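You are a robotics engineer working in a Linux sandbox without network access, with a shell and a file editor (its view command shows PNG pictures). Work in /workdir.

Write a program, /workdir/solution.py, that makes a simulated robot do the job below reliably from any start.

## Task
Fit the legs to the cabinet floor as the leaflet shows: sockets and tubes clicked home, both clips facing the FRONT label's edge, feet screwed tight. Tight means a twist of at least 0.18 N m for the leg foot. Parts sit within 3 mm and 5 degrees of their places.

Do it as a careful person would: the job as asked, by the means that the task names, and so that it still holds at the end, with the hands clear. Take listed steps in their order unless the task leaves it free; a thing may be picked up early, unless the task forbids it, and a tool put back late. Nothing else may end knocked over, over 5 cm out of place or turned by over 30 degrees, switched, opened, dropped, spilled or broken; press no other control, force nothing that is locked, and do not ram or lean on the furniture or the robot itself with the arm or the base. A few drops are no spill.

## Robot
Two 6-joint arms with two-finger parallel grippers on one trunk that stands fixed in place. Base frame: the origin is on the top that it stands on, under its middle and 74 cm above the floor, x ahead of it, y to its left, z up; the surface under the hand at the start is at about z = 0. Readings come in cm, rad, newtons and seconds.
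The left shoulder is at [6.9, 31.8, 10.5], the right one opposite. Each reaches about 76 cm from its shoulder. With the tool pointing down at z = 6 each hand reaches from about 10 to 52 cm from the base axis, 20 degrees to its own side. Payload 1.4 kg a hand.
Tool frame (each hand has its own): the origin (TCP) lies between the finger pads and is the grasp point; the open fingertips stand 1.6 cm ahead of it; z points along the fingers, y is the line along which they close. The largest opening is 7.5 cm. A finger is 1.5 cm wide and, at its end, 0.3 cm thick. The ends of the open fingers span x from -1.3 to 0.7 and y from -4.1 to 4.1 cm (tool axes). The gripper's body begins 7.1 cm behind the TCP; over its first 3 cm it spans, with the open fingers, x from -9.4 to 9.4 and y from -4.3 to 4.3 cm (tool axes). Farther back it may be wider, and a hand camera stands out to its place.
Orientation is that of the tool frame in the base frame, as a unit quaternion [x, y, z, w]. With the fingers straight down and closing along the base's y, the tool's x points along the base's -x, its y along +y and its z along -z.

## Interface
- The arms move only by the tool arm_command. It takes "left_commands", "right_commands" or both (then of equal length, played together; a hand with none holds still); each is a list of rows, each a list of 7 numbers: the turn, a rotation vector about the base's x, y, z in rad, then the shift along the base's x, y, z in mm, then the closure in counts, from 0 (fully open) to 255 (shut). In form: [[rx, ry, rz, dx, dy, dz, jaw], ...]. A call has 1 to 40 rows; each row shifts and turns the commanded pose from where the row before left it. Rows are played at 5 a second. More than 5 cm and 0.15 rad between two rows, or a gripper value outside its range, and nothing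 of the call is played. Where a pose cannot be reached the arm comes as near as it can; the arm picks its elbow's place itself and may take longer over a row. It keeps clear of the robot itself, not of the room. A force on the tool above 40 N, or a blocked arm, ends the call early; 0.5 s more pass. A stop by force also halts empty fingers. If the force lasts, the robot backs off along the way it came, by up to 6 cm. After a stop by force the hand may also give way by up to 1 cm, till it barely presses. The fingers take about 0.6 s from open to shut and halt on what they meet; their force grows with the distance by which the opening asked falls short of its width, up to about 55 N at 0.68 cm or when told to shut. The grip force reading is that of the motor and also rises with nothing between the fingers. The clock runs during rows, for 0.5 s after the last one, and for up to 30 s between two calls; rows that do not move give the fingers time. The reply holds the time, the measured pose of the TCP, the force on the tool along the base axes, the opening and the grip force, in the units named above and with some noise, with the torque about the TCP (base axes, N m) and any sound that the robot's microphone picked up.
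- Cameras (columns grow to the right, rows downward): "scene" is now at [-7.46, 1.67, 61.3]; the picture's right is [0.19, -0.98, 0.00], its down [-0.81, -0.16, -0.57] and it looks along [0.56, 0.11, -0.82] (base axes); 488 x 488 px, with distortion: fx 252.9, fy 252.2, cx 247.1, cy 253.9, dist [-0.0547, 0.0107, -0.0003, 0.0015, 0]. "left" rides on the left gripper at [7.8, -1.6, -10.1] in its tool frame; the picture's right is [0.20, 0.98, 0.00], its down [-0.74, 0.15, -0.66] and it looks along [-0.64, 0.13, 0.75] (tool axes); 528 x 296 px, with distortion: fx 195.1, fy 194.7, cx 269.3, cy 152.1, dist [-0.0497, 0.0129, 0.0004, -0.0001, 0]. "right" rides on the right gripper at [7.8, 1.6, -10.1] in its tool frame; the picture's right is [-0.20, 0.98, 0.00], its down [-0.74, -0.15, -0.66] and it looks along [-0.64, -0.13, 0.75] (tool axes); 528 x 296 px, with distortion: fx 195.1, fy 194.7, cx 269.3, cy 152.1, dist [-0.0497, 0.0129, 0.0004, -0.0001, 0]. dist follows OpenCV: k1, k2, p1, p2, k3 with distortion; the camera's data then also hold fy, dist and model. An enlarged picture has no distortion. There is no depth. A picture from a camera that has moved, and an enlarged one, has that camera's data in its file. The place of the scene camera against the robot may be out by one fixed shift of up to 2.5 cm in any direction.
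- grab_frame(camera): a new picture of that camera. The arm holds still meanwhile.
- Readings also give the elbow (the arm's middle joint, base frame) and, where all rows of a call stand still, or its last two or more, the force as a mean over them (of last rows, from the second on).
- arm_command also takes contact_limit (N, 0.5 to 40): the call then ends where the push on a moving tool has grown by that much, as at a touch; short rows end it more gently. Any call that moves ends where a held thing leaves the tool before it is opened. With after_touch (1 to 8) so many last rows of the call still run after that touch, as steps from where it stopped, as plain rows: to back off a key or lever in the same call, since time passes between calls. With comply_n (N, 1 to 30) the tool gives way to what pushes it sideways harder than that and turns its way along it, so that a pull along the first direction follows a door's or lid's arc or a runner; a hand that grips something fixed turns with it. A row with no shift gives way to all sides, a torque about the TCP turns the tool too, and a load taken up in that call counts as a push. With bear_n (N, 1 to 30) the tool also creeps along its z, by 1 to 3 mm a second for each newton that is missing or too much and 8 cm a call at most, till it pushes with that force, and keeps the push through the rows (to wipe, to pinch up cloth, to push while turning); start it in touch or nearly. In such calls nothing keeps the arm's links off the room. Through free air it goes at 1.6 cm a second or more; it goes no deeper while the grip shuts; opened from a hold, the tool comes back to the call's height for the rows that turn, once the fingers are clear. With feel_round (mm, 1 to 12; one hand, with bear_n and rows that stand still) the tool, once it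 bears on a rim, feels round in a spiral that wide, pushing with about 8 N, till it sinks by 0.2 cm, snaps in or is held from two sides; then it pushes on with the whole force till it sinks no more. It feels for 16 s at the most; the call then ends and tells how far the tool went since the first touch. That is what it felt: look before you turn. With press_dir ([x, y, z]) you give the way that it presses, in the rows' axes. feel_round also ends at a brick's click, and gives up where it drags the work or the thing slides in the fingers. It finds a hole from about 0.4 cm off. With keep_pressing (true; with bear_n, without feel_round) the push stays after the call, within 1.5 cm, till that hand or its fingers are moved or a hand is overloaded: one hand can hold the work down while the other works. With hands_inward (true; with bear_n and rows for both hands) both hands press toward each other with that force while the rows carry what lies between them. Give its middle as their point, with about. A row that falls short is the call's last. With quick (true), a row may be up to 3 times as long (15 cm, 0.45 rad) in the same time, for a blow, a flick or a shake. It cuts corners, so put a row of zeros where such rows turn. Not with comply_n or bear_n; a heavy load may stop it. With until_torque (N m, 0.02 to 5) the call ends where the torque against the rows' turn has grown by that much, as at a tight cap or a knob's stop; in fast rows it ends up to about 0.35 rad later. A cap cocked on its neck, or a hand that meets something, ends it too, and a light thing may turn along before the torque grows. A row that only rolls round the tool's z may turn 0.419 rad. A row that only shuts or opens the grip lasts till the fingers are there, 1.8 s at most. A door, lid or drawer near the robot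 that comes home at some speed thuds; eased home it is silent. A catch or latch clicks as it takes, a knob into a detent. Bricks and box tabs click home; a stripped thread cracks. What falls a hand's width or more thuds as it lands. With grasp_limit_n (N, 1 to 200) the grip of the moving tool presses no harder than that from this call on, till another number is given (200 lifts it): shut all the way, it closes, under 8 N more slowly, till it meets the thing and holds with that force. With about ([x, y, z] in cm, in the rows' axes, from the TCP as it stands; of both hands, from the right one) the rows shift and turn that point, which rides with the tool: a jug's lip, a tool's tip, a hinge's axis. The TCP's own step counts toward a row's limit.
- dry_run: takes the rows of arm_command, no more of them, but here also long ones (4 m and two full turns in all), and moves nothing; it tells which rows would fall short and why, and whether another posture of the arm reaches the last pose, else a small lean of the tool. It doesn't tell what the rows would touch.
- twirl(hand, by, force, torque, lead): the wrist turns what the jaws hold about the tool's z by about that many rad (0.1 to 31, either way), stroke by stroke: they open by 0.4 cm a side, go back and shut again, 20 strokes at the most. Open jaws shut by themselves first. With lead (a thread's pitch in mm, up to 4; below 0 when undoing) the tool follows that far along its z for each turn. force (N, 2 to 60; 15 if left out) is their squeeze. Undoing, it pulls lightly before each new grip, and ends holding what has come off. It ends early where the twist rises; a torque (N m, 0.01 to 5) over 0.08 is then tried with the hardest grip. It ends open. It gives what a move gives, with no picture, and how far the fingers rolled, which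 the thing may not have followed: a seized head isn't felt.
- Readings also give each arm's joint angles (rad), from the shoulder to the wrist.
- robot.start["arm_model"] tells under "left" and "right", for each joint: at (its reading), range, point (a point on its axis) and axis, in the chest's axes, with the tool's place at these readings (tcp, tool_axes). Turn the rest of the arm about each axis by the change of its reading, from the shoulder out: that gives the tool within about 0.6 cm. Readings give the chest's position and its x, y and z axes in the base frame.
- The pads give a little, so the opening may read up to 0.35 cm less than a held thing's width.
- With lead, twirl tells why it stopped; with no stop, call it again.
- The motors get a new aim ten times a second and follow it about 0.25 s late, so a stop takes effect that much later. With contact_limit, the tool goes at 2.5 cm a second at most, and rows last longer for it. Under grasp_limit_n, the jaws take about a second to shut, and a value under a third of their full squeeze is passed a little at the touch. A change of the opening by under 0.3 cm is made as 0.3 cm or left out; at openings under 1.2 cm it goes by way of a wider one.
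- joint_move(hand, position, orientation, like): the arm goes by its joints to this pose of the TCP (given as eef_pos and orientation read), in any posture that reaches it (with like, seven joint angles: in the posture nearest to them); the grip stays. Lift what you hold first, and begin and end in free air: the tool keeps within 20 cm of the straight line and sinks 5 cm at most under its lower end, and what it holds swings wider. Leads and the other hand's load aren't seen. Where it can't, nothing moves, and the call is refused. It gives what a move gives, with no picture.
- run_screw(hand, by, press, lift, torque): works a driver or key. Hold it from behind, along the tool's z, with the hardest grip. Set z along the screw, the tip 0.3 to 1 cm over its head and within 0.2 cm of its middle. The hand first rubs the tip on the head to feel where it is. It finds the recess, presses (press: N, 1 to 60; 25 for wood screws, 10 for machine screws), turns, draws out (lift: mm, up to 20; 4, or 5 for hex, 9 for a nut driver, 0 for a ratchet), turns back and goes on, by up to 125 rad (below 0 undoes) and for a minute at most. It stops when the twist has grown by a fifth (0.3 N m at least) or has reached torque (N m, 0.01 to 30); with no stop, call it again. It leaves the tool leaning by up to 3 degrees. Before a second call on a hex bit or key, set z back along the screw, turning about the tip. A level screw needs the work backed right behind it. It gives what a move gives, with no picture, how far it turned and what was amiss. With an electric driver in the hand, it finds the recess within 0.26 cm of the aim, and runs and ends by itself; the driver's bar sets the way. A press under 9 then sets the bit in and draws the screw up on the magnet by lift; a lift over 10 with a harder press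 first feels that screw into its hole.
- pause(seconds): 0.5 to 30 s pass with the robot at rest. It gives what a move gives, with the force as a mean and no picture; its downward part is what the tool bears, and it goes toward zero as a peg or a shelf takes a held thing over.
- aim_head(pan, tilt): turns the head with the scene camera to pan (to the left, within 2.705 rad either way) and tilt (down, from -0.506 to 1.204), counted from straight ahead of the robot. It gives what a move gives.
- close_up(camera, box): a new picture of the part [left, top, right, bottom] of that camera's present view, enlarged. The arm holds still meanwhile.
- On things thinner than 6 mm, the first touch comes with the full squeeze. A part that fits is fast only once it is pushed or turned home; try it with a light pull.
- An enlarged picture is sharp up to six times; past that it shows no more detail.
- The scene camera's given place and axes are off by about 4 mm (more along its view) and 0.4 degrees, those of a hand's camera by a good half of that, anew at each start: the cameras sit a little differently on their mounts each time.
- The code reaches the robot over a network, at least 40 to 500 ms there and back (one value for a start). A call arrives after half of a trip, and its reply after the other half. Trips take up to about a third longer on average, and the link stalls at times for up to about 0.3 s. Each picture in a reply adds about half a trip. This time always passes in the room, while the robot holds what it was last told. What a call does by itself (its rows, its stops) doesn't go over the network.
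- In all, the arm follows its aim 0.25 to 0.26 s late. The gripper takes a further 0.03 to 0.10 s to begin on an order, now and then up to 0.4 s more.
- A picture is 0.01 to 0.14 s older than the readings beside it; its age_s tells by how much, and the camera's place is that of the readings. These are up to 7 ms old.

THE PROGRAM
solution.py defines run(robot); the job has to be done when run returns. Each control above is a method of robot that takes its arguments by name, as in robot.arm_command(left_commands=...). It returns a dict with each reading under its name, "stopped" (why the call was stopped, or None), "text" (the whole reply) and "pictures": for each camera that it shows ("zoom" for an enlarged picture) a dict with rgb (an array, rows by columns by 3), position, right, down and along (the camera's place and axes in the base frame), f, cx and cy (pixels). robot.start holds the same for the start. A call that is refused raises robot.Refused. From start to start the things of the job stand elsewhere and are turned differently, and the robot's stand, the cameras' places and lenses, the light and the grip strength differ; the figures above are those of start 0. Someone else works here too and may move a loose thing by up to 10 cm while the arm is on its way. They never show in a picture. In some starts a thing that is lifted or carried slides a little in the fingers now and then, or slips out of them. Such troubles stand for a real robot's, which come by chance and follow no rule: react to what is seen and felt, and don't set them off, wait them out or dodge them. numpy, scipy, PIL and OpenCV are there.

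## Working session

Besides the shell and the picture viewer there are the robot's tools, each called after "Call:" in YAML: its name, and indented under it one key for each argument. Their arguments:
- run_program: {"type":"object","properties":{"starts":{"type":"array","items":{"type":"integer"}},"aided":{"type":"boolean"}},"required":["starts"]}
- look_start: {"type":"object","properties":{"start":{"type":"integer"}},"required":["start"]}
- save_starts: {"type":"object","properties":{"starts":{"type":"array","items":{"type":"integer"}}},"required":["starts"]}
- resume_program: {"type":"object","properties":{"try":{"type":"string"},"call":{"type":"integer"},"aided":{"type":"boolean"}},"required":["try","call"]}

Start 0 reads:
t: 0.0
left_eef_pos: [18.82, 63.04, 10.72]
left_orientation: [-0.01, 1.0, 0.003, -0.002]
left_ft_force: [-0.5, 1.3, -0.3]
left_moment: [0.02, 0.03, -0.01]
left_width: 7.49
left_finger_force: 0.0
left_joint angles: [-1.089, 0.391, 0.0, 1.428, 1.321, 1.578, -1.068]
left_elbow: [11.61, 40.68, 34.91]
right_eef_pos: [39.77, -29.32, 12.18]
right_orientation: [0.004, 1.0, 0.008, -0.011]
right_ft_force: [0.0, 0.1, -0.3]
right_moment: [0.03, 0.02, 0.01]
right_width: 7.49
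right_finger_force: 0.1
right_joint angles: [0.01, 0.452, 0.0, 1.286, 1.424, 1.555, 0.017]
right_elbow: [19.5, -29.89, 34.3]
chest position: [0.02, 0.02, 10.5]
chest axes: [[1.0, 0.0, 0.0], [0.0, 1.0, 0.0], [0.0, 0.0, 1.0]]
head pan, tilt: [0.192, 0.962]
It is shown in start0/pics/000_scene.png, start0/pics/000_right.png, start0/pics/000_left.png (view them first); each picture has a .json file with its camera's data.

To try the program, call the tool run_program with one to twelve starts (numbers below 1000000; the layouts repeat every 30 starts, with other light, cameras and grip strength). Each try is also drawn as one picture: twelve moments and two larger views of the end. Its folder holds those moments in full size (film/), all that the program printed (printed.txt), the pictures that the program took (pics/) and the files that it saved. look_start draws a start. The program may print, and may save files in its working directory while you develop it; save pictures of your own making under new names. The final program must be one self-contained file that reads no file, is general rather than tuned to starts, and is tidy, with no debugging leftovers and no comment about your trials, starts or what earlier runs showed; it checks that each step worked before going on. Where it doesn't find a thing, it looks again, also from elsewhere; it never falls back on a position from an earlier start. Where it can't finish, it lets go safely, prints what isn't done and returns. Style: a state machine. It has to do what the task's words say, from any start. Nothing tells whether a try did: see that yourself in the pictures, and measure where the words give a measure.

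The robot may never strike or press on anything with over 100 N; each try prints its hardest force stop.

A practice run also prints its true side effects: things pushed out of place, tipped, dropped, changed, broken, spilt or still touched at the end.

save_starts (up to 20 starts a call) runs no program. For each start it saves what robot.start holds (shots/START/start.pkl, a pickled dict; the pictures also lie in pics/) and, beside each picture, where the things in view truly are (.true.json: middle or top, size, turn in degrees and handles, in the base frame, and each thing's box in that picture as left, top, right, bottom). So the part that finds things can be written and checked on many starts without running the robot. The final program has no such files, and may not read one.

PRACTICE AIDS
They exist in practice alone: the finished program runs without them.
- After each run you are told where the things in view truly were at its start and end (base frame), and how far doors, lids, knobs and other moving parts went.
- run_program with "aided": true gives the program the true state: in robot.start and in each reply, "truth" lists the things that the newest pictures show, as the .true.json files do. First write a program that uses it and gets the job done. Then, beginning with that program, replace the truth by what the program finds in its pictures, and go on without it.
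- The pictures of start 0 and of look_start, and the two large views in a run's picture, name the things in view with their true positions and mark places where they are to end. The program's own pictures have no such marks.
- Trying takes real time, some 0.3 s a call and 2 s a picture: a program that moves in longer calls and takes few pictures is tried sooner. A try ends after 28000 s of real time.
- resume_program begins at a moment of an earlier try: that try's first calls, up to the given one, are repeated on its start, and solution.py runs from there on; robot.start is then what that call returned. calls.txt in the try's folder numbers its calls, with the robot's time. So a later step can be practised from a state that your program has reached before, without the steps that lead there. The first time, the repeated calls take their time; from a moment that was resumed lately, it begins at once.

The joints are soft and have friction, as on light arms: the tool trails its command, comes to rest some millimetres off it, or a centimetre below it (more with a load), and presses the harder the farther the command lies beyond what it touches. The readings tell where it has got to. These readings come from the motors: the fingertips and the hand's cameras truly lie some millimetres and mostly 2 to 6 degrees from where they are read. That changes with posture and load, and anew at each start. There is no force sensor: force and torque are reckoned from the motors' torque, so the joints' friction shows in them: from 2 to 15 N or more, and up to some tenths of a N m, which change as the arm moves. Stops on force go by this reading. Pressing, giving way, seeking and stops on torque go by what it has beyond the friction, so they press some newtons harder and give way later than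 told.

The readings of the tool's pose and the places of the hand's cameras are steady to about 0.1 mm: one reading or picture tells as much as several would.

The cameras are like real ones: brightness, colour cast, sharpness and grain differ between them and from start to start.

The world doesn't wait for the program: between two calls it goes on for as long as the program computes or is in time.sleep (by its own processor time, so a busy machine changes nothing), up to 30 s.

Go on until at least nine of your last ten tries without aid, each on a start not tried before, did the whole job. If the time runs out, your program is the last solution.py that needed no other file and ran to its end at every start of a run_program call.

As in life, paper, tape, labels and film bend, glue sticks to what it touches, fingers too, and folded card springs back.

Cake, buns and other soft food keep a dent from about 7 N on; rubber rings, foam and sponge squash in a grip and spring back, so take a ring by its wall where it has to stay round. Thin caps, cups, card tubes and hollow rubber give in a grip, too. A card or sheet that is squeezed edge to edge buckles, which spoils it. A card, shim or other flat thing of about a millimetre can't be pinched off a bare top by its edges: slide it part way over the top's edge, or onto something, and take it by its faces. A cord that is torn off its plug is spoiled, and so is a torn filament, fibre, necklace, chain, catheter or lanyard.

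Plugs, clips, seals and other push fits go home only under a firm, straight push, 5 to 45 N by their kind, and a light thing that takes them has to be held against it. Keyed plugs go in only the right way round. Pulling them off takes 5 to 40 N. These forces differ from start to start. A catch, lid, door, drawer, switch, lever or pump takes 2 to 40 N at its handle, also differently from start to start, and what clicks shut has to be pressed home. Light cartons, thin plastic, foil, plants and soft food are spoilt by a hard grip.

```bash
cd /workdir; ls -laR . | head -50; cat start0/pics/*.json; nproc; free -g; python3 -V; pip list 2>/dev/null
```

```text
.:
total 16
drwxr-xr-x  4 agent agent 4096 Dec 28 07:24 .
drwxr-xr-x 22 root  root  4096 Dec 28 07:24 ..
drwxr-xr-x  2 agent agent 4096 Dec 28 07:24 pics
drwxr-xr-x  3 agent agent 4096 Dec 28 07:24 start0

./pics:
total 8
drwxr-xr-x 2 agent agent 4096 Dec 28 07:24 .
drwxr-xr-x 4 agent agent 4096 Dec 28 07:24 ..

./start0:
total 12
drwxr-xr-x 3 agent agent 4096 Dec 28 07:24 .
drwxr-xr-x 4 agent agent 4096 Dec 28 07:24 ..
drwxr-xr-x 2 agent agent 4096 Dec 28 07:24 pics

./start0/pics:
total 864
drwxr-xr-x 2 agent agent   4096 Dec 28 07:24 .
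drwxr-xr-x 3 agent agent   4096 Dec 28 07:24 ..
-rw-r--r-- 1 agent agent    272 Jan  1  1970 000_left.json
-rw-r--r-- 1 agent agent 261668 Jan  1  1970 000_left.png
-rw-r--r-- 1 agent agent    273 Jan  1  1970 000_right.json
-rw-r--r-- 1 agent agent 221944 Jan  1  1970 000_right.png
-rw-r--r-- 1 agent agent    271 Jan  1  1970 000_scene.json
-rw-r--r-- 1 agent agent 375001 Jan  1  1970 000_scene.png
{"position": [11.13, 61.22, 20.84], "right": [-0.2218, 0.9751, 0.007], "down": [0.739, 0.1633, 0.6536], "along": [0.6362, 0.1501, -0.7568], "f": 195.1, "cx": 269.3, "cy": 152.1, "fy": 194.7, "dist": [-0.0497, 0.0129, 0.0004, -0.0001, 0], "model": "radial", "age_s": 0.035}{"position": [32.1, -27.8, 22.38], "right": [0.2106, 0.9775, 0.0098], "down": [0.7521, -0.1685, 0.6372], "along": [0.6245, -0.1268, -0.7707], "f": 195.1, "cx": 269.3, "cy": 152.1, "fy": 194.7, "dist": [-0.0497, 0.0129, 0.0004, -0.0001, 0], "model": "radial", "age_s": 0.03}{"position": [-7.46, 1.67, 61.3], "right": [0.1911, -0.9816, 0.0], "down": [-0.8052, -0.1568, -0.572], "along": [0.5614, 0.1093, -0.8203], "f": 252.9, "cx": 247.1, "cy": 253.9, "fy": 252.2, "dist": [-0.0547, 0.0107, -0.0003, 0.0015, 0], "model": "radial", "age_s": 0.025}2
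               total        used        free      shared  buff/cache   available
Mem:               3           0           3           0           0           3
Swap:              0           0           0
Python 3.13.15
```

View /workdir/start0/pics/000_scene.png

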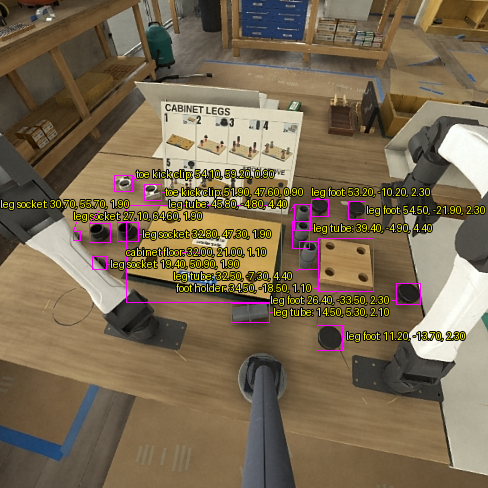

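View /workdir/start0/pics/000_right.png

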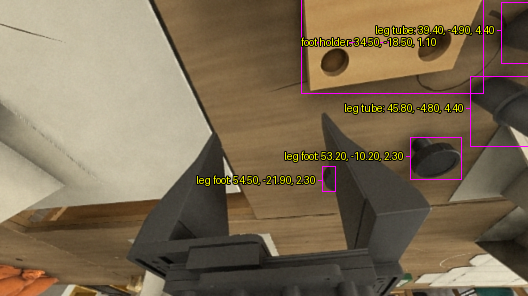

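View /workdir/start0/pics/000_left.png

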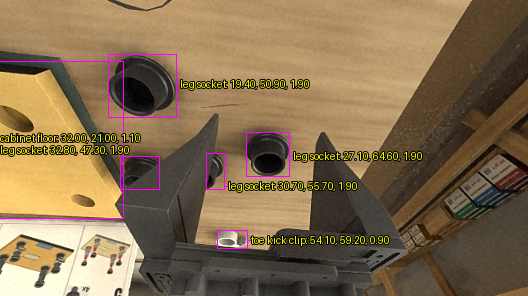

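Call:
save_starts:
  starts: [0,1,2,3,4,5,6,7,8,9,10,11,12,13,14,15,16,17,18,19]

```text
shots/0: start.pkl, pics/000_scene.true.json, pics/000_right.true.json, pics/000_left.true.json
shots/1: start.pkl, pics/000_scene.true.json, pics/000_right.true.json, pics/000_left.true.json
shots/2: start.pkl, pics/000_scene.true.json, pics/000_right.true.json, pics/000_left.true.json
shots/3: start.pkl, pics/000_scene.true.json, pics/000_right.true.json, pics/000_left.true.json
shots/4: start.pkl, pics/000_scene.true.json, pics/000_right.true.json, pics/000_left.true.json
shots/5: start.pkl, pics/000_scene.true.json, pics/000_right.true.json, pics/000_left.true.json
shots/6: start.pkl, pics/000_scene.true.json, pics/000_right.true.json, pics/000_left.true.json
shots/7: start.pkl, pics/000_scene.true.json, pics/000_right.true.json, pics/000_left.true.json
shots/8: start.pkl, pics/000_scene.true.json, pics/000_right.true.json, pics/000_left.true.json
shots/9: start.pkl, pics/000_scene.true.json, pics/000_right.true.json, pics/000_left.true.json
shots/10: start.pkl, pics/000_scene.true.json, pics/000_right.true.json, pics/000_left.true.json
shots/11: start.pkl, pics/000_scene.true.json, pics/000_right.true.json, pics/000_left.true.json
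shots/12: start.pkl, pics/000_scene.true.json, pics/000_right.true.json, pics/000_left.true.json
shots/13: start.pkl, pics/000_scene.true.json, pics/000_right.true.json, pics/000_left.true.json
shots/14: start.pkl, pics/000_scene.true.json, pics/000_right.true.json, pics/000_left.true.json
shots/15: start.pkl, pics/000_scene.true.json, pics/000_right.true.json, pics/000_left.true.json
shots/16: start.pkl, pics/000_scene.true.json, pics/000_right.true.json, pics/000_left.true.json
shots/17: start.pkl, pics/000_scene.true.json, pics/000_right.true.json, pics/000_left.true.json
shots/18: start.pkl, pics/000_scene.true.json, pics/000_right.true.json, pics/000_left.true.json
shots/19: start.pkl, pics/000_scene.true.json, pics/000_right.true.json, pics/000_left.true.json
```

Call:
look_start:
  start: 1

```text
t: 0.0
left_eef_pos: [39.89, 29.33, 12.31]
left_orientation: [-0.002, 1.0, -0.006, -0.003]
left_ft_force: [0.4, 0.2, -0.7]
left_moment: [-0.01, -0.04, 0.01]
left_width: 7.5
left_finger_force: 0.0
left_joint angles: [0.012, 0.442, 0.0, 1.292, 1.414, 1.559, 0.014]
left_elbow: [19.3, 29.8, 34.4]
right_eef_pos: [28.94, -43.81, 12.53]
right_orientation: [0.011, 1.0, -0.002, -0.004]
right_ft_force: [0.7, 0.1, 0.8]
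right_moment: [-0.04, -0.02, -0.01]
right_width: 7.5
right_finger_force: 0.0
right_joint angles: [-0.466, 0.136, 0.0, 1.681, 1.33, 1.578, -0.443]
right_elbow: [10.99, -32.5, 36.71]
chest position: [-0.0, 0.0, 10.51]
chest axes: [[1.0, 0.0, 0.0], [0.0, 1.0, 0.0], [0.0, 0.0, 1.0]]
head pan, tilt: [-0.36, 1.038]
pictures: runs/002_start1/pics/000_scene.png, runs/002_start1/pics/000_right.png, runs/002_start1/pics/000_left.png
```

```bash
cd /workdir; ls shots/0 shots/0/pics; cat shots/0/pics/000_scene.true.json; echo; python3 -c "
import pickle
d=pickle.load(open('shots/0/start.pkl','rb'))
for k,v in d.items():
    if k=='pictures':
        for c,p in v.items():
            print(c,{kk:(vv if kk!='rgb' else vv.shape) for kk,vv in p.items()})
    else: print(k,repr(v))
"; python3 -c "import numpy,scipy,cv2,PIL;print(numpy.__version__,scipy.__version__,cv2.__version__,PIL.__version__)"; python3 -c "import matplotlib"; python3 -c "import torch"; python3 -c "import sklearn"; which gcc
```

```text
shots/0:
pics
start.pkl

shots/0/pics:
000_left.json
000_left.png
000_left.true.json
000_right.json
000_right.png
000_right.true.json
000_scene.json
000_scene.png
000_scene.true.json
{"time_s": 0.0, "things": [{"name": "cabinet floor", "centre": [32.0, 21.0, 1.1], "size": [40.0, 26.0, 1.8], "yaw": -90.0, "tilt": 0, "foot_top_z": [0.2, 2.0], "box": [126, 205, 281, 302]}, {"name": "toe kick clip", "centre": [51.9, 47.6, 0.9], "size": [5.2, 5.9, 1.8], "yaw": -55.0, "tilt": 0, "foot_top_z": [0.0, 1.8], "box": [144, 184, 161, 200]}, {"name": "toe kick clip", "centre": [54.1, 59.2, 0.9], "size": [5.2, 5.9, 1.8], "yaw": 138.0, "tilt": 0, "foot_top_z": [0.0, 1.8], "box": [114, 175, 132, 191]}, {"name": "leg socket", "centre": [19.4, 50.9, 1.9], "size": [5.8, 5.8, 3.7], "yaw": 71.0, "tilt": 0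, "foot_top_z": [0.0, 3.7], "box": [92, 256, 106, 269]}, {"name": "leg tube", "centre": [14.5, 5.3, 2.1], "size": [4.2, 4.2, 8.8], "yaw": 108.0, "tilt": 84, "foot_top_z": [-0.4, 4.7], "box": [231, 303, 269, 322]}, {"name": "leg foot", "centre": [26.4, -33.5, 2.3], "size": [5.4, 5.4, 4.6], "yaw": 7.0, "tilt": 0, "foot_top_z": [0.0, 4.6], "box": [396, 283, 420, 304]}, {"name": "leg socket", "centre": [27.1, 64.6, 1.9], "size": [5.8, 5.8, 3.7], "yaw": -88.0, "tilt": 0, "foot_top_z": [0.0, 3.7], "box": [73, 231, 80, 240]}, {"name": "leg tube", "centre": [32.5, -7.3, 4.4], "size": [4.2, 4.2, 8.8], "yaw": -105.0, "tilt": 0, "foot_top_z": [0.0, 8.8], "box": [299, 241, 318, 269]}, {"name": "leg foot", "centre": [11.2, -13.7, 2.3], "size": [5.4, 5.4, 4.6], "yaw": 25.0, "tilt": 0, "foot_top_z": [0.0, 4.6], "box": [317, 325, 342, 350]}, {"name": "leg socket", "centre": [32.8, 47.3, 1.9], "size": [5.8, 5.8, 3.7], "yaw": -88.0, "tilt": 0, "foot_top_z": [0.0, 3.7], "box": [117, 222, 138, 241]}, {"name": "leg tube", "centre": [39.4, -4.9, 4.4], "size": [4.2, 4.2, 8.8], "yaw": -99.0, "tilt": 0, "foot_top_z": [0.0, 8.8], "box": [292, 221, 309, 248]}, {"name": "leg foot", "centre": [53.2, -10.2, 2.3], "size": [5.4, 5.4, 4.6], "yaw": 92.0, "tilt": 0, "foot_top_z": [0.0, 4.6], "box": [311, 199, 328, 216]}, {"name": "leg socket", "centre": [30.7, 55.7, 1.9], "size": [5.8, 5.8, 3.7], "yaw": -69.0, "tilt": 0, "foot_top_z": [0.0, 3.7], "box": [89, 223, 110, 242]}, {"name": "leg tube", "centre": [45.8, -4.8, 4.4], "size": [4.2, 4.2, 8.8], "yaw": -89.0, "tilt": 0, "foot_top_z": [0.0, 8.8], "box": [294, 204, 310, 230]}, {"name": "leg foot", "centre": [54.5, -21.9, 2.3], "size": [5.4, 5.4, 4.6], "yaw": 148.0, "tilt": 0, "foot_top_z": [0.0, 4.6], "box": [348, 201, 365, 219]}, {"name": "foot holder",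 "centre": [34.5, -18.5, 1.1], "size": [14.0, 14.0, 2.2], "yaw": -90.0, "tilt": 0, "foot_top_z": [0.0, 2.2], "box": [318, 238, 373, 291]}]}
stopped None
text 't: 0.0\nleft_eef_pos: [18.82, 63.04, 10.72]\nleft_orientation: [-0.01, 1.0, 0.003, -0.002]\nleft_ft_force: [-0.5, 1.3, -0.3]\nleft_moment: [0.02, 0.03, -0.01]\nleft_width: 7.49\nleft_finger_force: 0.0\nleft_joint angles: [-1.089, 0.391, 0.0, 1.428, 1.321, 1.578, -1.068]\nleft_elbow: [11.61, 40.68, 34.91]\nright_eef_pos: [39.77, -29.32, 12.18]\nright_orientation: [0.004, 1.0, 0.008, -0.011]\nright_ft_force: [0.0, 0.1, -0.3]\nright_moment: [0.03, 0.02, 0.01]\nright_width: 7.49\nright_finger_force: 0.1\nright_joint angles: [0.01, 0.452, 0.0, 1.286, 1.424, 1.555, 0.017]\nright_elbow: [19.5, -29.89, 34.3]\nchest position: [0.02, 0.02, 10.5]\nchest axes: [[1.0, 0.0, 0.0], [0.0, 1.0, 0.0], [0.0, 0.0, 1.0]]\nhead pan, tilt: [0.192, 0.962]'
t 0.0
left_eef_pos [18.82, 63.04, 10.72]
left_orientation [-0.01, 1.0, 0.003, -0.002]
left_ft_force [-0.5, 1.3, -0.3]
left_moment [0.02, 0.03, -0.01]
left_width 7.49
left_finger_force 0.0
left_joint angles [-1.089, 0.391, 0.0, 1.428, 1.321, 1.578, -1.068]
left_elbow [11.61, 40.68, 34.91]
right_eef_pos [39.77, -29.32, 12.18]
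right_orientation [0.004, 1.0, 0.008, -0.011]
right_ft_force [0.0, 0.1, -0.3]
right_moment [0.03, 0.02, 0.01]
right_width 7.49
right_finger_force 0.1
right_joint angles [0.01, 0.452, 0.0, 1.286, 1.424, 1.555, 0.017]
right_elbow [19.5, -29.89, 34.3]
chest position [0.02, 0.02, 10.5]
chest axes [[1.0, 0.0, 0.0], [0.0, 1.0, 0.0], [0.0, 0.0, 1.0]]
head pan, tilt [0.192, 0.962]
scene {'position': array([-7.46,  1.67, 61.3 ]), 'right': array([ 0.1911, -0.9816,  0.    ]), 'down': array([-0.8052, -0.1568, -0.572 ]), 'along': array([ 0.5614,  0.1093, -0.8203]), 'f': 252.9, 'cx': 247.1, 'cy': 253.9, 'fy': 252.2, 'dist': array([-0.0547,  0.0107, -0.0003,  0.0015,  0.    ]), 'model': 'radial', 'age_s': 0.025, 'rgb': (488, 488, 3)}
right {'position': array([ 32.1 , -27.8 ,  22.38]), 'right': array([0.2106, 0.9775, 0.0098]), 'down': array([ 0.7521, -0.1685,  0.6372]), 'along': array([ 0.6245, -0.1268, -0.7707]), 'f': 195.1, 'cx': 269.3, 'cy': 152.1, 'fy': 194.7, 'dist': array([-0.0497,  0.0129,  0.0004, -0.0001,  0.    ]), 'model': 'radial', 'age_s': 0.03, 'rgb': (296, 528, 3)}
left {'position': array([11.13, 61.22, 20.84]), 'right': array([-0.2218,  0.9751,  0.007 ]), 'down': array([0.739 , 0.1633, 0.6536]), 'along': array([ 0.6362,  0.1501, -0.7568]), 'f': 195.1, 'cx': 269.3, 'cy': 152.1, 'fy': 194.7, 'dist': array([-0.0497,  0.0129,  0.0004, -0.0001,  0.    ]), 'model': 'radial', 'age_s': 0.035, 'rgb': (296, 528, 3)}
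arm_model {'left': {'at': [-1.08874, 0.39026, 0.0, 1.4275, 1.32052, 1.5769, -1.06901], 'range': [[-2.58309, 3.01942], [-1.53589, 2.05949], [0.0, 0.0], [0.03491, 3.05433], [-1.53589, 1.53589], [0.03491, 3.10669], [-2.05949, 2.05949]], 'point': [[6.0, 30.0, -4.09], [6.93, 31.77, 0.0], [6.93, 31.77, 0.0], [11.59, 40.67, 24.42], [23.28, 63.02, 24.25], [25.12, 66.54, 16.86], [23.28, 63.06, 13.32]], 'axis': [[0.0, 0.0, -1.0], [-0.886, 0.4637, 0.0], [0.0, 0.0, 0.0], [-0.886, 0.4637, 0.0], [-0.886, 0.4637, 0.0], [0.4637, 0.886, 0.0034], [0.0039, -0.0059, 1.0]], 'slides': [False, False, False, False, False, False, False], 'tcp': [18.83, 63.05, 0.24], 'tool_axes': [[-0.9998, -0.0197, 0.0038], [-0.0197, 0.9998, 0.006], [-0.0039, 0.0059, -1.0]]}, 'right': {'at': [0.00995, 0.45169, 0.0, 1.28631, 1.42489, 1.55526, 0.01745], 'range': [[-2.58309, 3.01942], [-1.53589, 2.05949], [0.0, 0.0], [0.03491, 3.05433], [-1.53589, 1.53589], [0.03491, 3.10669], [-2.05949, 2.05949]], 'point': [[6.0, -30.0, -4.09], [8.0, -29.98, 0.0], [8.0, -29.98, 0.0], [19.52, -29.86, 23.76], [44.68, -29.62, 25.59], [48.47, -29.58, 18.11], [44.45, -29.57, 14.67]], 'axis': [[0.0, 0.0, 1.0], [-0.0099, 1.0, 0.0], [0.0, 0.0, 0.0], [-0.0099, 1.0, 0.0], [-0.0099, 1.0, 0.0], [-0.9997, -0.0099, 0.0213], [-0.0214, 0.0153, -0.9997]], 'slides': [False, False, False, False, False, False, False], 'tcp': [39.77, -29.33, 1.67], 'tool_axes': [[-0.9997, 0.0076, 0.0216], [0.008, 0.9999, 0.0151], [-0.0214, 0.0153, -0.9997]]}}
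2.3.5 1.16.1 4.12.0 12.3.0Traceback (most recent call last):
  File "<string>", line 1, in <module>
    import matplotlib
ModuleNotFoundError: No module named 'matplotlib'
Traceback (most recent call last):
  File "<string>", line 1, in <module>
    import torch
ModuleNotFoundError: No module named 'torch'
Traceback (most recent call last):
  File "<string>", line 1, in <module>
    import sklearn
ModuleNotFoundError: No module named 'sklearn'
which: no gcc in (/usr/local/sbin:/usr/local/bin:/usr/sbin:/usr/bin:/sbin:/bin)
```

View /workdir/runs/002_start1/pics/000_scene.png

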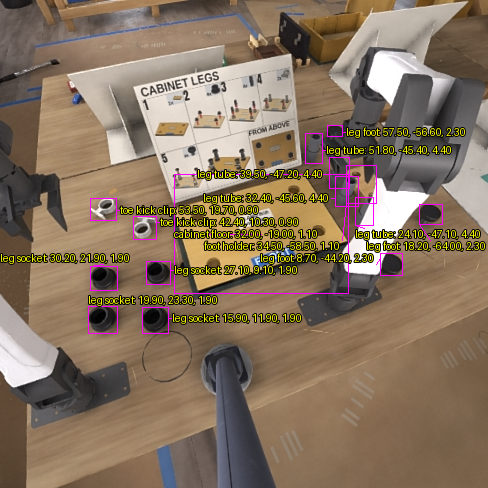

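```bash
cd /workdir; mkdir -p tools view; cat > tools/tile.py <<'E'
import sys, cv2, numpy as np
def tile(ims, cols, out=None, scale=1.0, labels=None):
    ims=[cv2.imread(i) if isinstance(i,str) else i for i in ims]
    if scale!=1: ims=[cv2.resize(i,None,fx=scale,fy=scale,interpolation=cv2.INTER_CUBIC if scale>1 else cv2.INTER_AREA) for i in ims]
    h=max(i.shape[0] for i in ims); w=max(i.shape[1] for i in ims)
    rows=(len(ims)+cols-1)//cols
    o=np.zeros((rows*h,cols*w,3),np.uint8)
    for k,i in enumerate(ims):
        r,c=divmod(k,cols)
        if i.ndim==2: i=cv2.cvtColor(i,cv2.COLOR_GRAY2BGR)
        o[r*h:r*h+i.shape[0],c*w:c*w+i.shape[1]]=i
        if labels: cv2.putText(o,str(labels[k]),(c*w+4,r*h+16),0,0.55,(0,255,255),2)
    if out: cv2.imwrite(out,o)
    return o
if __name__=='__main__':
    tile(sys.argv[4:],int(sys.argv[2]),sys.argv[1],float(sys.argv[3]),[s.split('/')[-1][:-4] for s in sys.argv[4:]])
E
python3 tools/tile.py view/a.png 3 1 shots/{0,1,2,3,4,5}/pics/000_scene.png
cat > solution.py <<'E'
def run(robot):
    for box in ([150,90,310,250],[150,95,240,185],[220,95,310,185],[150,145,240,235],[220,145,310,235],[120,175,290,345],[280,185,400,305],[80,165,170,255]):
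        r=robot.close_up(camera="scene",box=box)
        print(r["text"]); print({k:(v if k!='rgb' else v.shape) for k,v in r["pictures"]["zoom"].items()})
E
```

```text
(no output)
```

Call:
run_program:
  starts: [0]

```text
start 0: the program ran to its end; ended at 2 s after 8 calls; force stops 0; side effects: none; picture: runs/003_start0/film.png
truly, at the start (base frame, cm): cabinet floor middle [32.0, 21.0, 1.1], turned -90.0 degrees; toe kick clip middle [51.9, 47.6, 0.9], turned -55.0 degrees; toe kick clip middle [54.1, 59.2, 0.9], turned 138.0 degrees; leg socket middle [19.4, 50.9, 1.9], turned 71.0 degrees; leg tube middle [14.5, 5.3, 2.1], turned 108.0 degrees; leg foot middle [26.4, -33.5, 2.3], turned 7.0 degrees; leg socket middle [27.1, 64.6, 1.9], turned -88.0 degrees; leg tube middle [32.5, -7.3, 4.4], turned -105.0 degrees; leg foot middle [11.2, -13.7, 2.3], turned 25.0 degrees; leg socket middle [32.8, 47.3, 1.9], turned -88.0 degrees; leg tube middle [39.4, -4.9, 4.4], turned -99.0 degrees; leg foot middle [53.2, -10.2, 2.3], turned 92.0 degrees; leg socket middle [30.7, 55.7, 1.9], turned -69.0 degrees; leg tube middle [45.8, -4.8, 4.4], turned -89.0 degrees; leg foot middle [54.5, -21.9, 2.3], turned 148.0 degrees; foot holder middle [34.5, -18.5, 1.1], turned -90.0 degrees
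truly, at the end (base frame, cm): cabinet floor middle [32.0, 21.0, 1.1], turned -90.0 degrees; toe kick clip middle [51.9, 47.6, 0.9], turned -55.0 degrees; toe kick clip middle [54.1, 59.2, 0.9], turned 138.0 degrees; leg socket middle [19.4, 50.9, 1.9], turned 71.0 degrees; leg tube middle [14.5, 5.3, 2.1], turned 108.0 degrees; leg foot middle [26.4, -33.5, 2.3], turned 7.0 degrees; leg socket middle [27.1, 64.6, 1.9], turned -88.0 degrees; leg tube middle [32.5, -7.3, 4.4], turned -105.0 degrees; leg foot middle [11.2, -13.7, 2.3], turned 25.0 degrees; leg socket middle [32.8, 47.3, 1.9], turned -88.0 degrees; leg tube middle [39.4, -4.9, 4.4], turned -99.0 degrees; leg foot middle [53.2, -10.2, 2.3], turned 92.0 degrees; leg socket middle [30.7, 55.7, 1.9], turned -69.0 degrees; leg tube middle [45.8, -4.8, 4.4], turned -89.0 degrees; leg foot middle [54.5, -21.9, 2.3], turned 148.0 degrees; foot holder middle [34.5, -18.5, 1.1], turned -90.0 degrees
2.95 times; it has an f, cx and cy of its own
{'position': array([-7.46,  1.67, 61.3 ]), 'right': array([ 0.1911, -0.9816,  0.    ]), 'down': array([-0.8052, -0.1568, -0.572 ]), 'along': array([ 0.5614,  0.1093, -0.8203]), 'f': 745.7, 'cx': 297.2, 'cy': 499.4, 'age_s': 0.036, 'rgb': (488, 488, 3)}
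5.16 times; it has an f, cx and cy of its own
{'position': array([-7.46,  1.67, 61.3 ]), 'right': array([ 0.1911, -0.9816,  0.    ]), 'down': array([-0.8052, -0.1568, -0.572 ]), 'along': array([ 0.5614,  0.1093, -0.8203]), 'f': 1303.7, 'cx': 520.6, 'cy': 845.6, 'age_s': 0.023, 'rgb': (488, 488, 3)}
5.22 times; it has an f, cx and cy of its own
{'position': array([-7.46,  1.67, 61.3 ]), 'right': array([ 0.1911, -0.9816,  0.    ]), 'down': array([-0.8052, -0.1568, -0.572 ]), 'along': array([ 0.5614,  0.1093, -0.8203]), 'f': 1318.9, 'cx': 149.4, 'cy': 849.7, 'age_s': 0.044, 'rgb': (488, 488, 3)}
5.29 times; it has an f, cx and cy of its own
{'position': array([-7.46,  1.67, 61.3 ]), 'right': array([ 0.1911, -0.9816,  0.    ]), 'down': array([-0.8052, -0.1568, -0.572 ]), 'along': array([ 0.5614,  0.1093, -0.8203]), 'f': 1336.9, 'cx': 524.5, 'cy': 588.0, 'age_s': 0.042, 'rgb': (488, 488, 3)}
5.33 times; it has an f, cx and cy of its own
{'position': array([-7.46,  1.67, 61.3 ]), 'right': array([ 0.1911, -0.9816,  0.    ]), 'down': array([-0.8052, -0.1568, -0.572 ]), 'along': array([ 0.5614,  0.1093, -0.8203]), 'f': 1347.5, 'cx': 147.6, 'cy': 588.8, 'age_s': 0.017, 'rgb': (488, 488, 3)}
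2.80 times; it has an f, cx and cy of its own
{'position': array([-7.46,  1.67, 61.3 ]), 'right': array([ 0.1911, -0.9816,  0.    ]), 'down': array([-0.8052, -0.1568, -0.572 ]), 'along': array([ 0.5614,  0.1093, -0.8203]), 'f': 708.5, 'cx': 365.6, 'cy': 226.0, 'age_s': 0.048, 'rgb': (488, 488, 3)}
3.96 times; it has an f, cx and cy of its own
{'position': array([-7.46,  1.67, 61.3 ]), 'right': array([ 0.1911, -0.9816,  0.    ]), 'down': array([-0.8052, -0.1568, -0.572 ]), 'along': array([ 0.5614,  0.1093, -0.8203]), 'f': 1002.5, 'cx': -130.4, 'cy': 280.2, 'age_s': 0.035, 'rgb': (488, 488, 3)}
5.14 times; it has an f, cx and cy of its own
{'position': array([-7.46,  1.67, 61.3 ]), 'right': array([ 0.1911, -0.9816,  0.    ]), 'down': array([-0.8052, -0.1568, -0.572 ]), 'along': array([ 0.5614,  0.1093, -0.8203]), 'f': 1298.7, 'cx': 886.6, 'cy': 477.0, 'age_s': 0.033, 'rgb': (488, 488, 3)}
```

View /workdir/view/a.png

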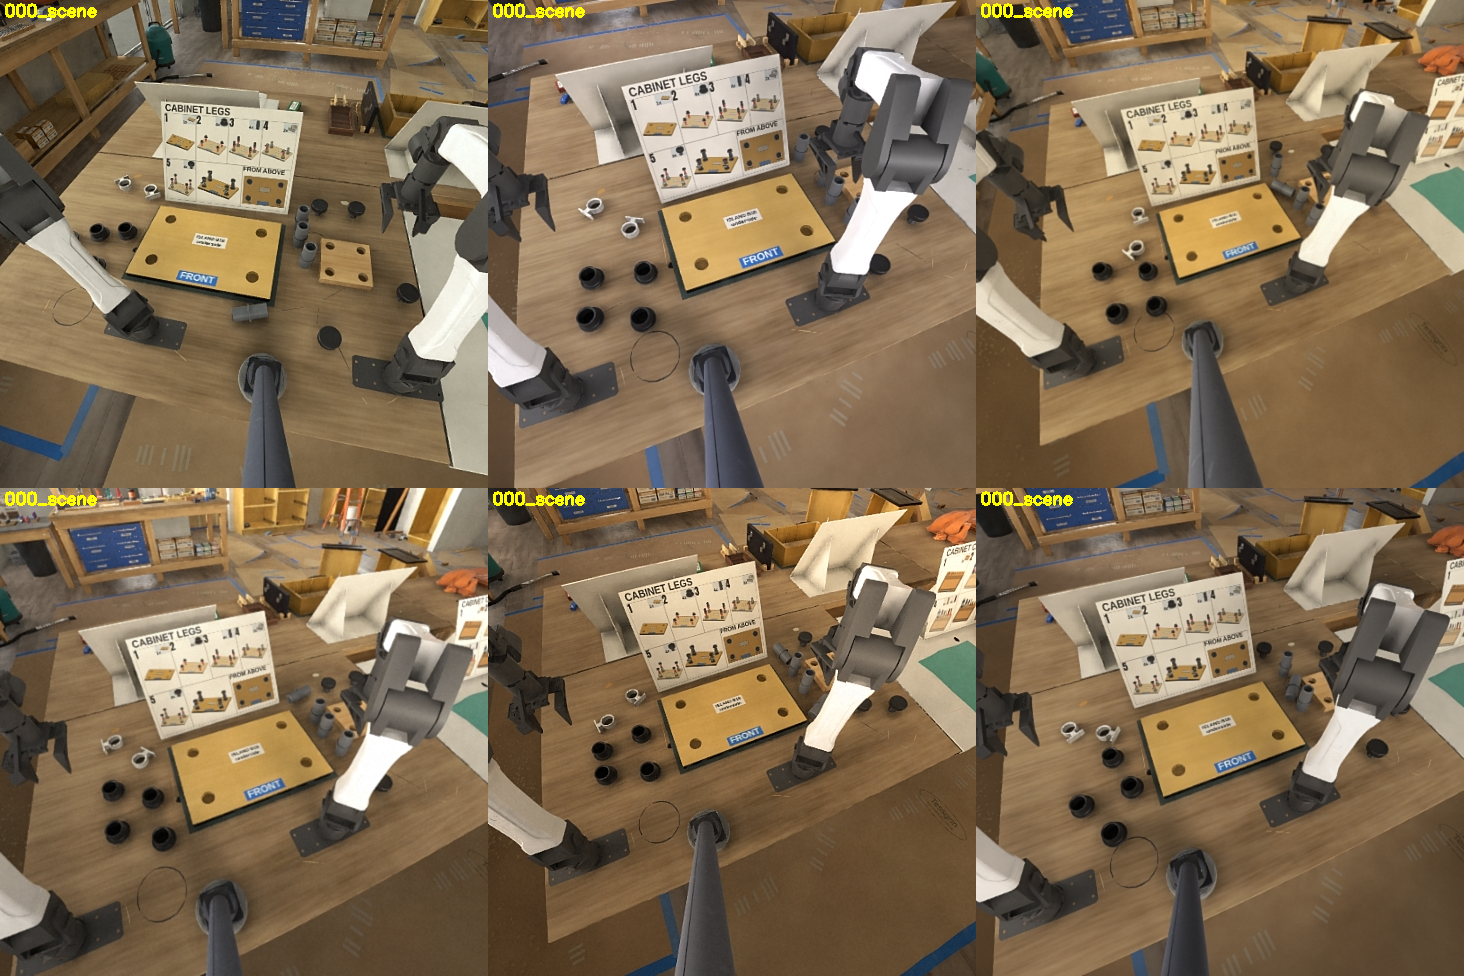

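```bash
cd /workdir; ls -R runs/003_start0 | head -60; cat runs/003_start0/calls.txt; python3 tools/tile.py view/a.png 2 1.6 runs/003_start0/pics/00[2345]*zoom.png;  python3 tools/tile.py view/b.png 2 1.6 runs/003_start0/pics/00[1678]*zoom.png
```

```text
runs/003_start0:
calls.txt
film
film.png
pics
printed.txt
solution.py

runs/003_start0/film:
00_0s.png
01_0s.png
02_0s.png
03_0s.png
04_0s.png
05_0s.png
06_2s.png
07_2s.png
08_2s.png
09_2s.png
10_2s.png
11_2s.png

runs/003_start0/pics:
000_left.json
000_left.png
000_right.json
000_right.png
000_scene.json
000_scene.png
001_zoom.json
001_zoom.png
002_zoom.json
002_zoom.png
003_zoom.json
003_zoom.png
004_zoom.json
004_zoom.png
005_zoom.json
005_zoom.png
006_zoom.json
006_zoom.png
007_zoom.json
007_zoom.png
008_zoom.json
008_zoom.png
1 0.1 s close_up
2 0.3 s close_up
3 0.6 s close_up
4 0.8 s close_up
5 1.0 s close_up
6 1.2 s close_up
7 1.5 s close_up
8 1.7 s close_up
```

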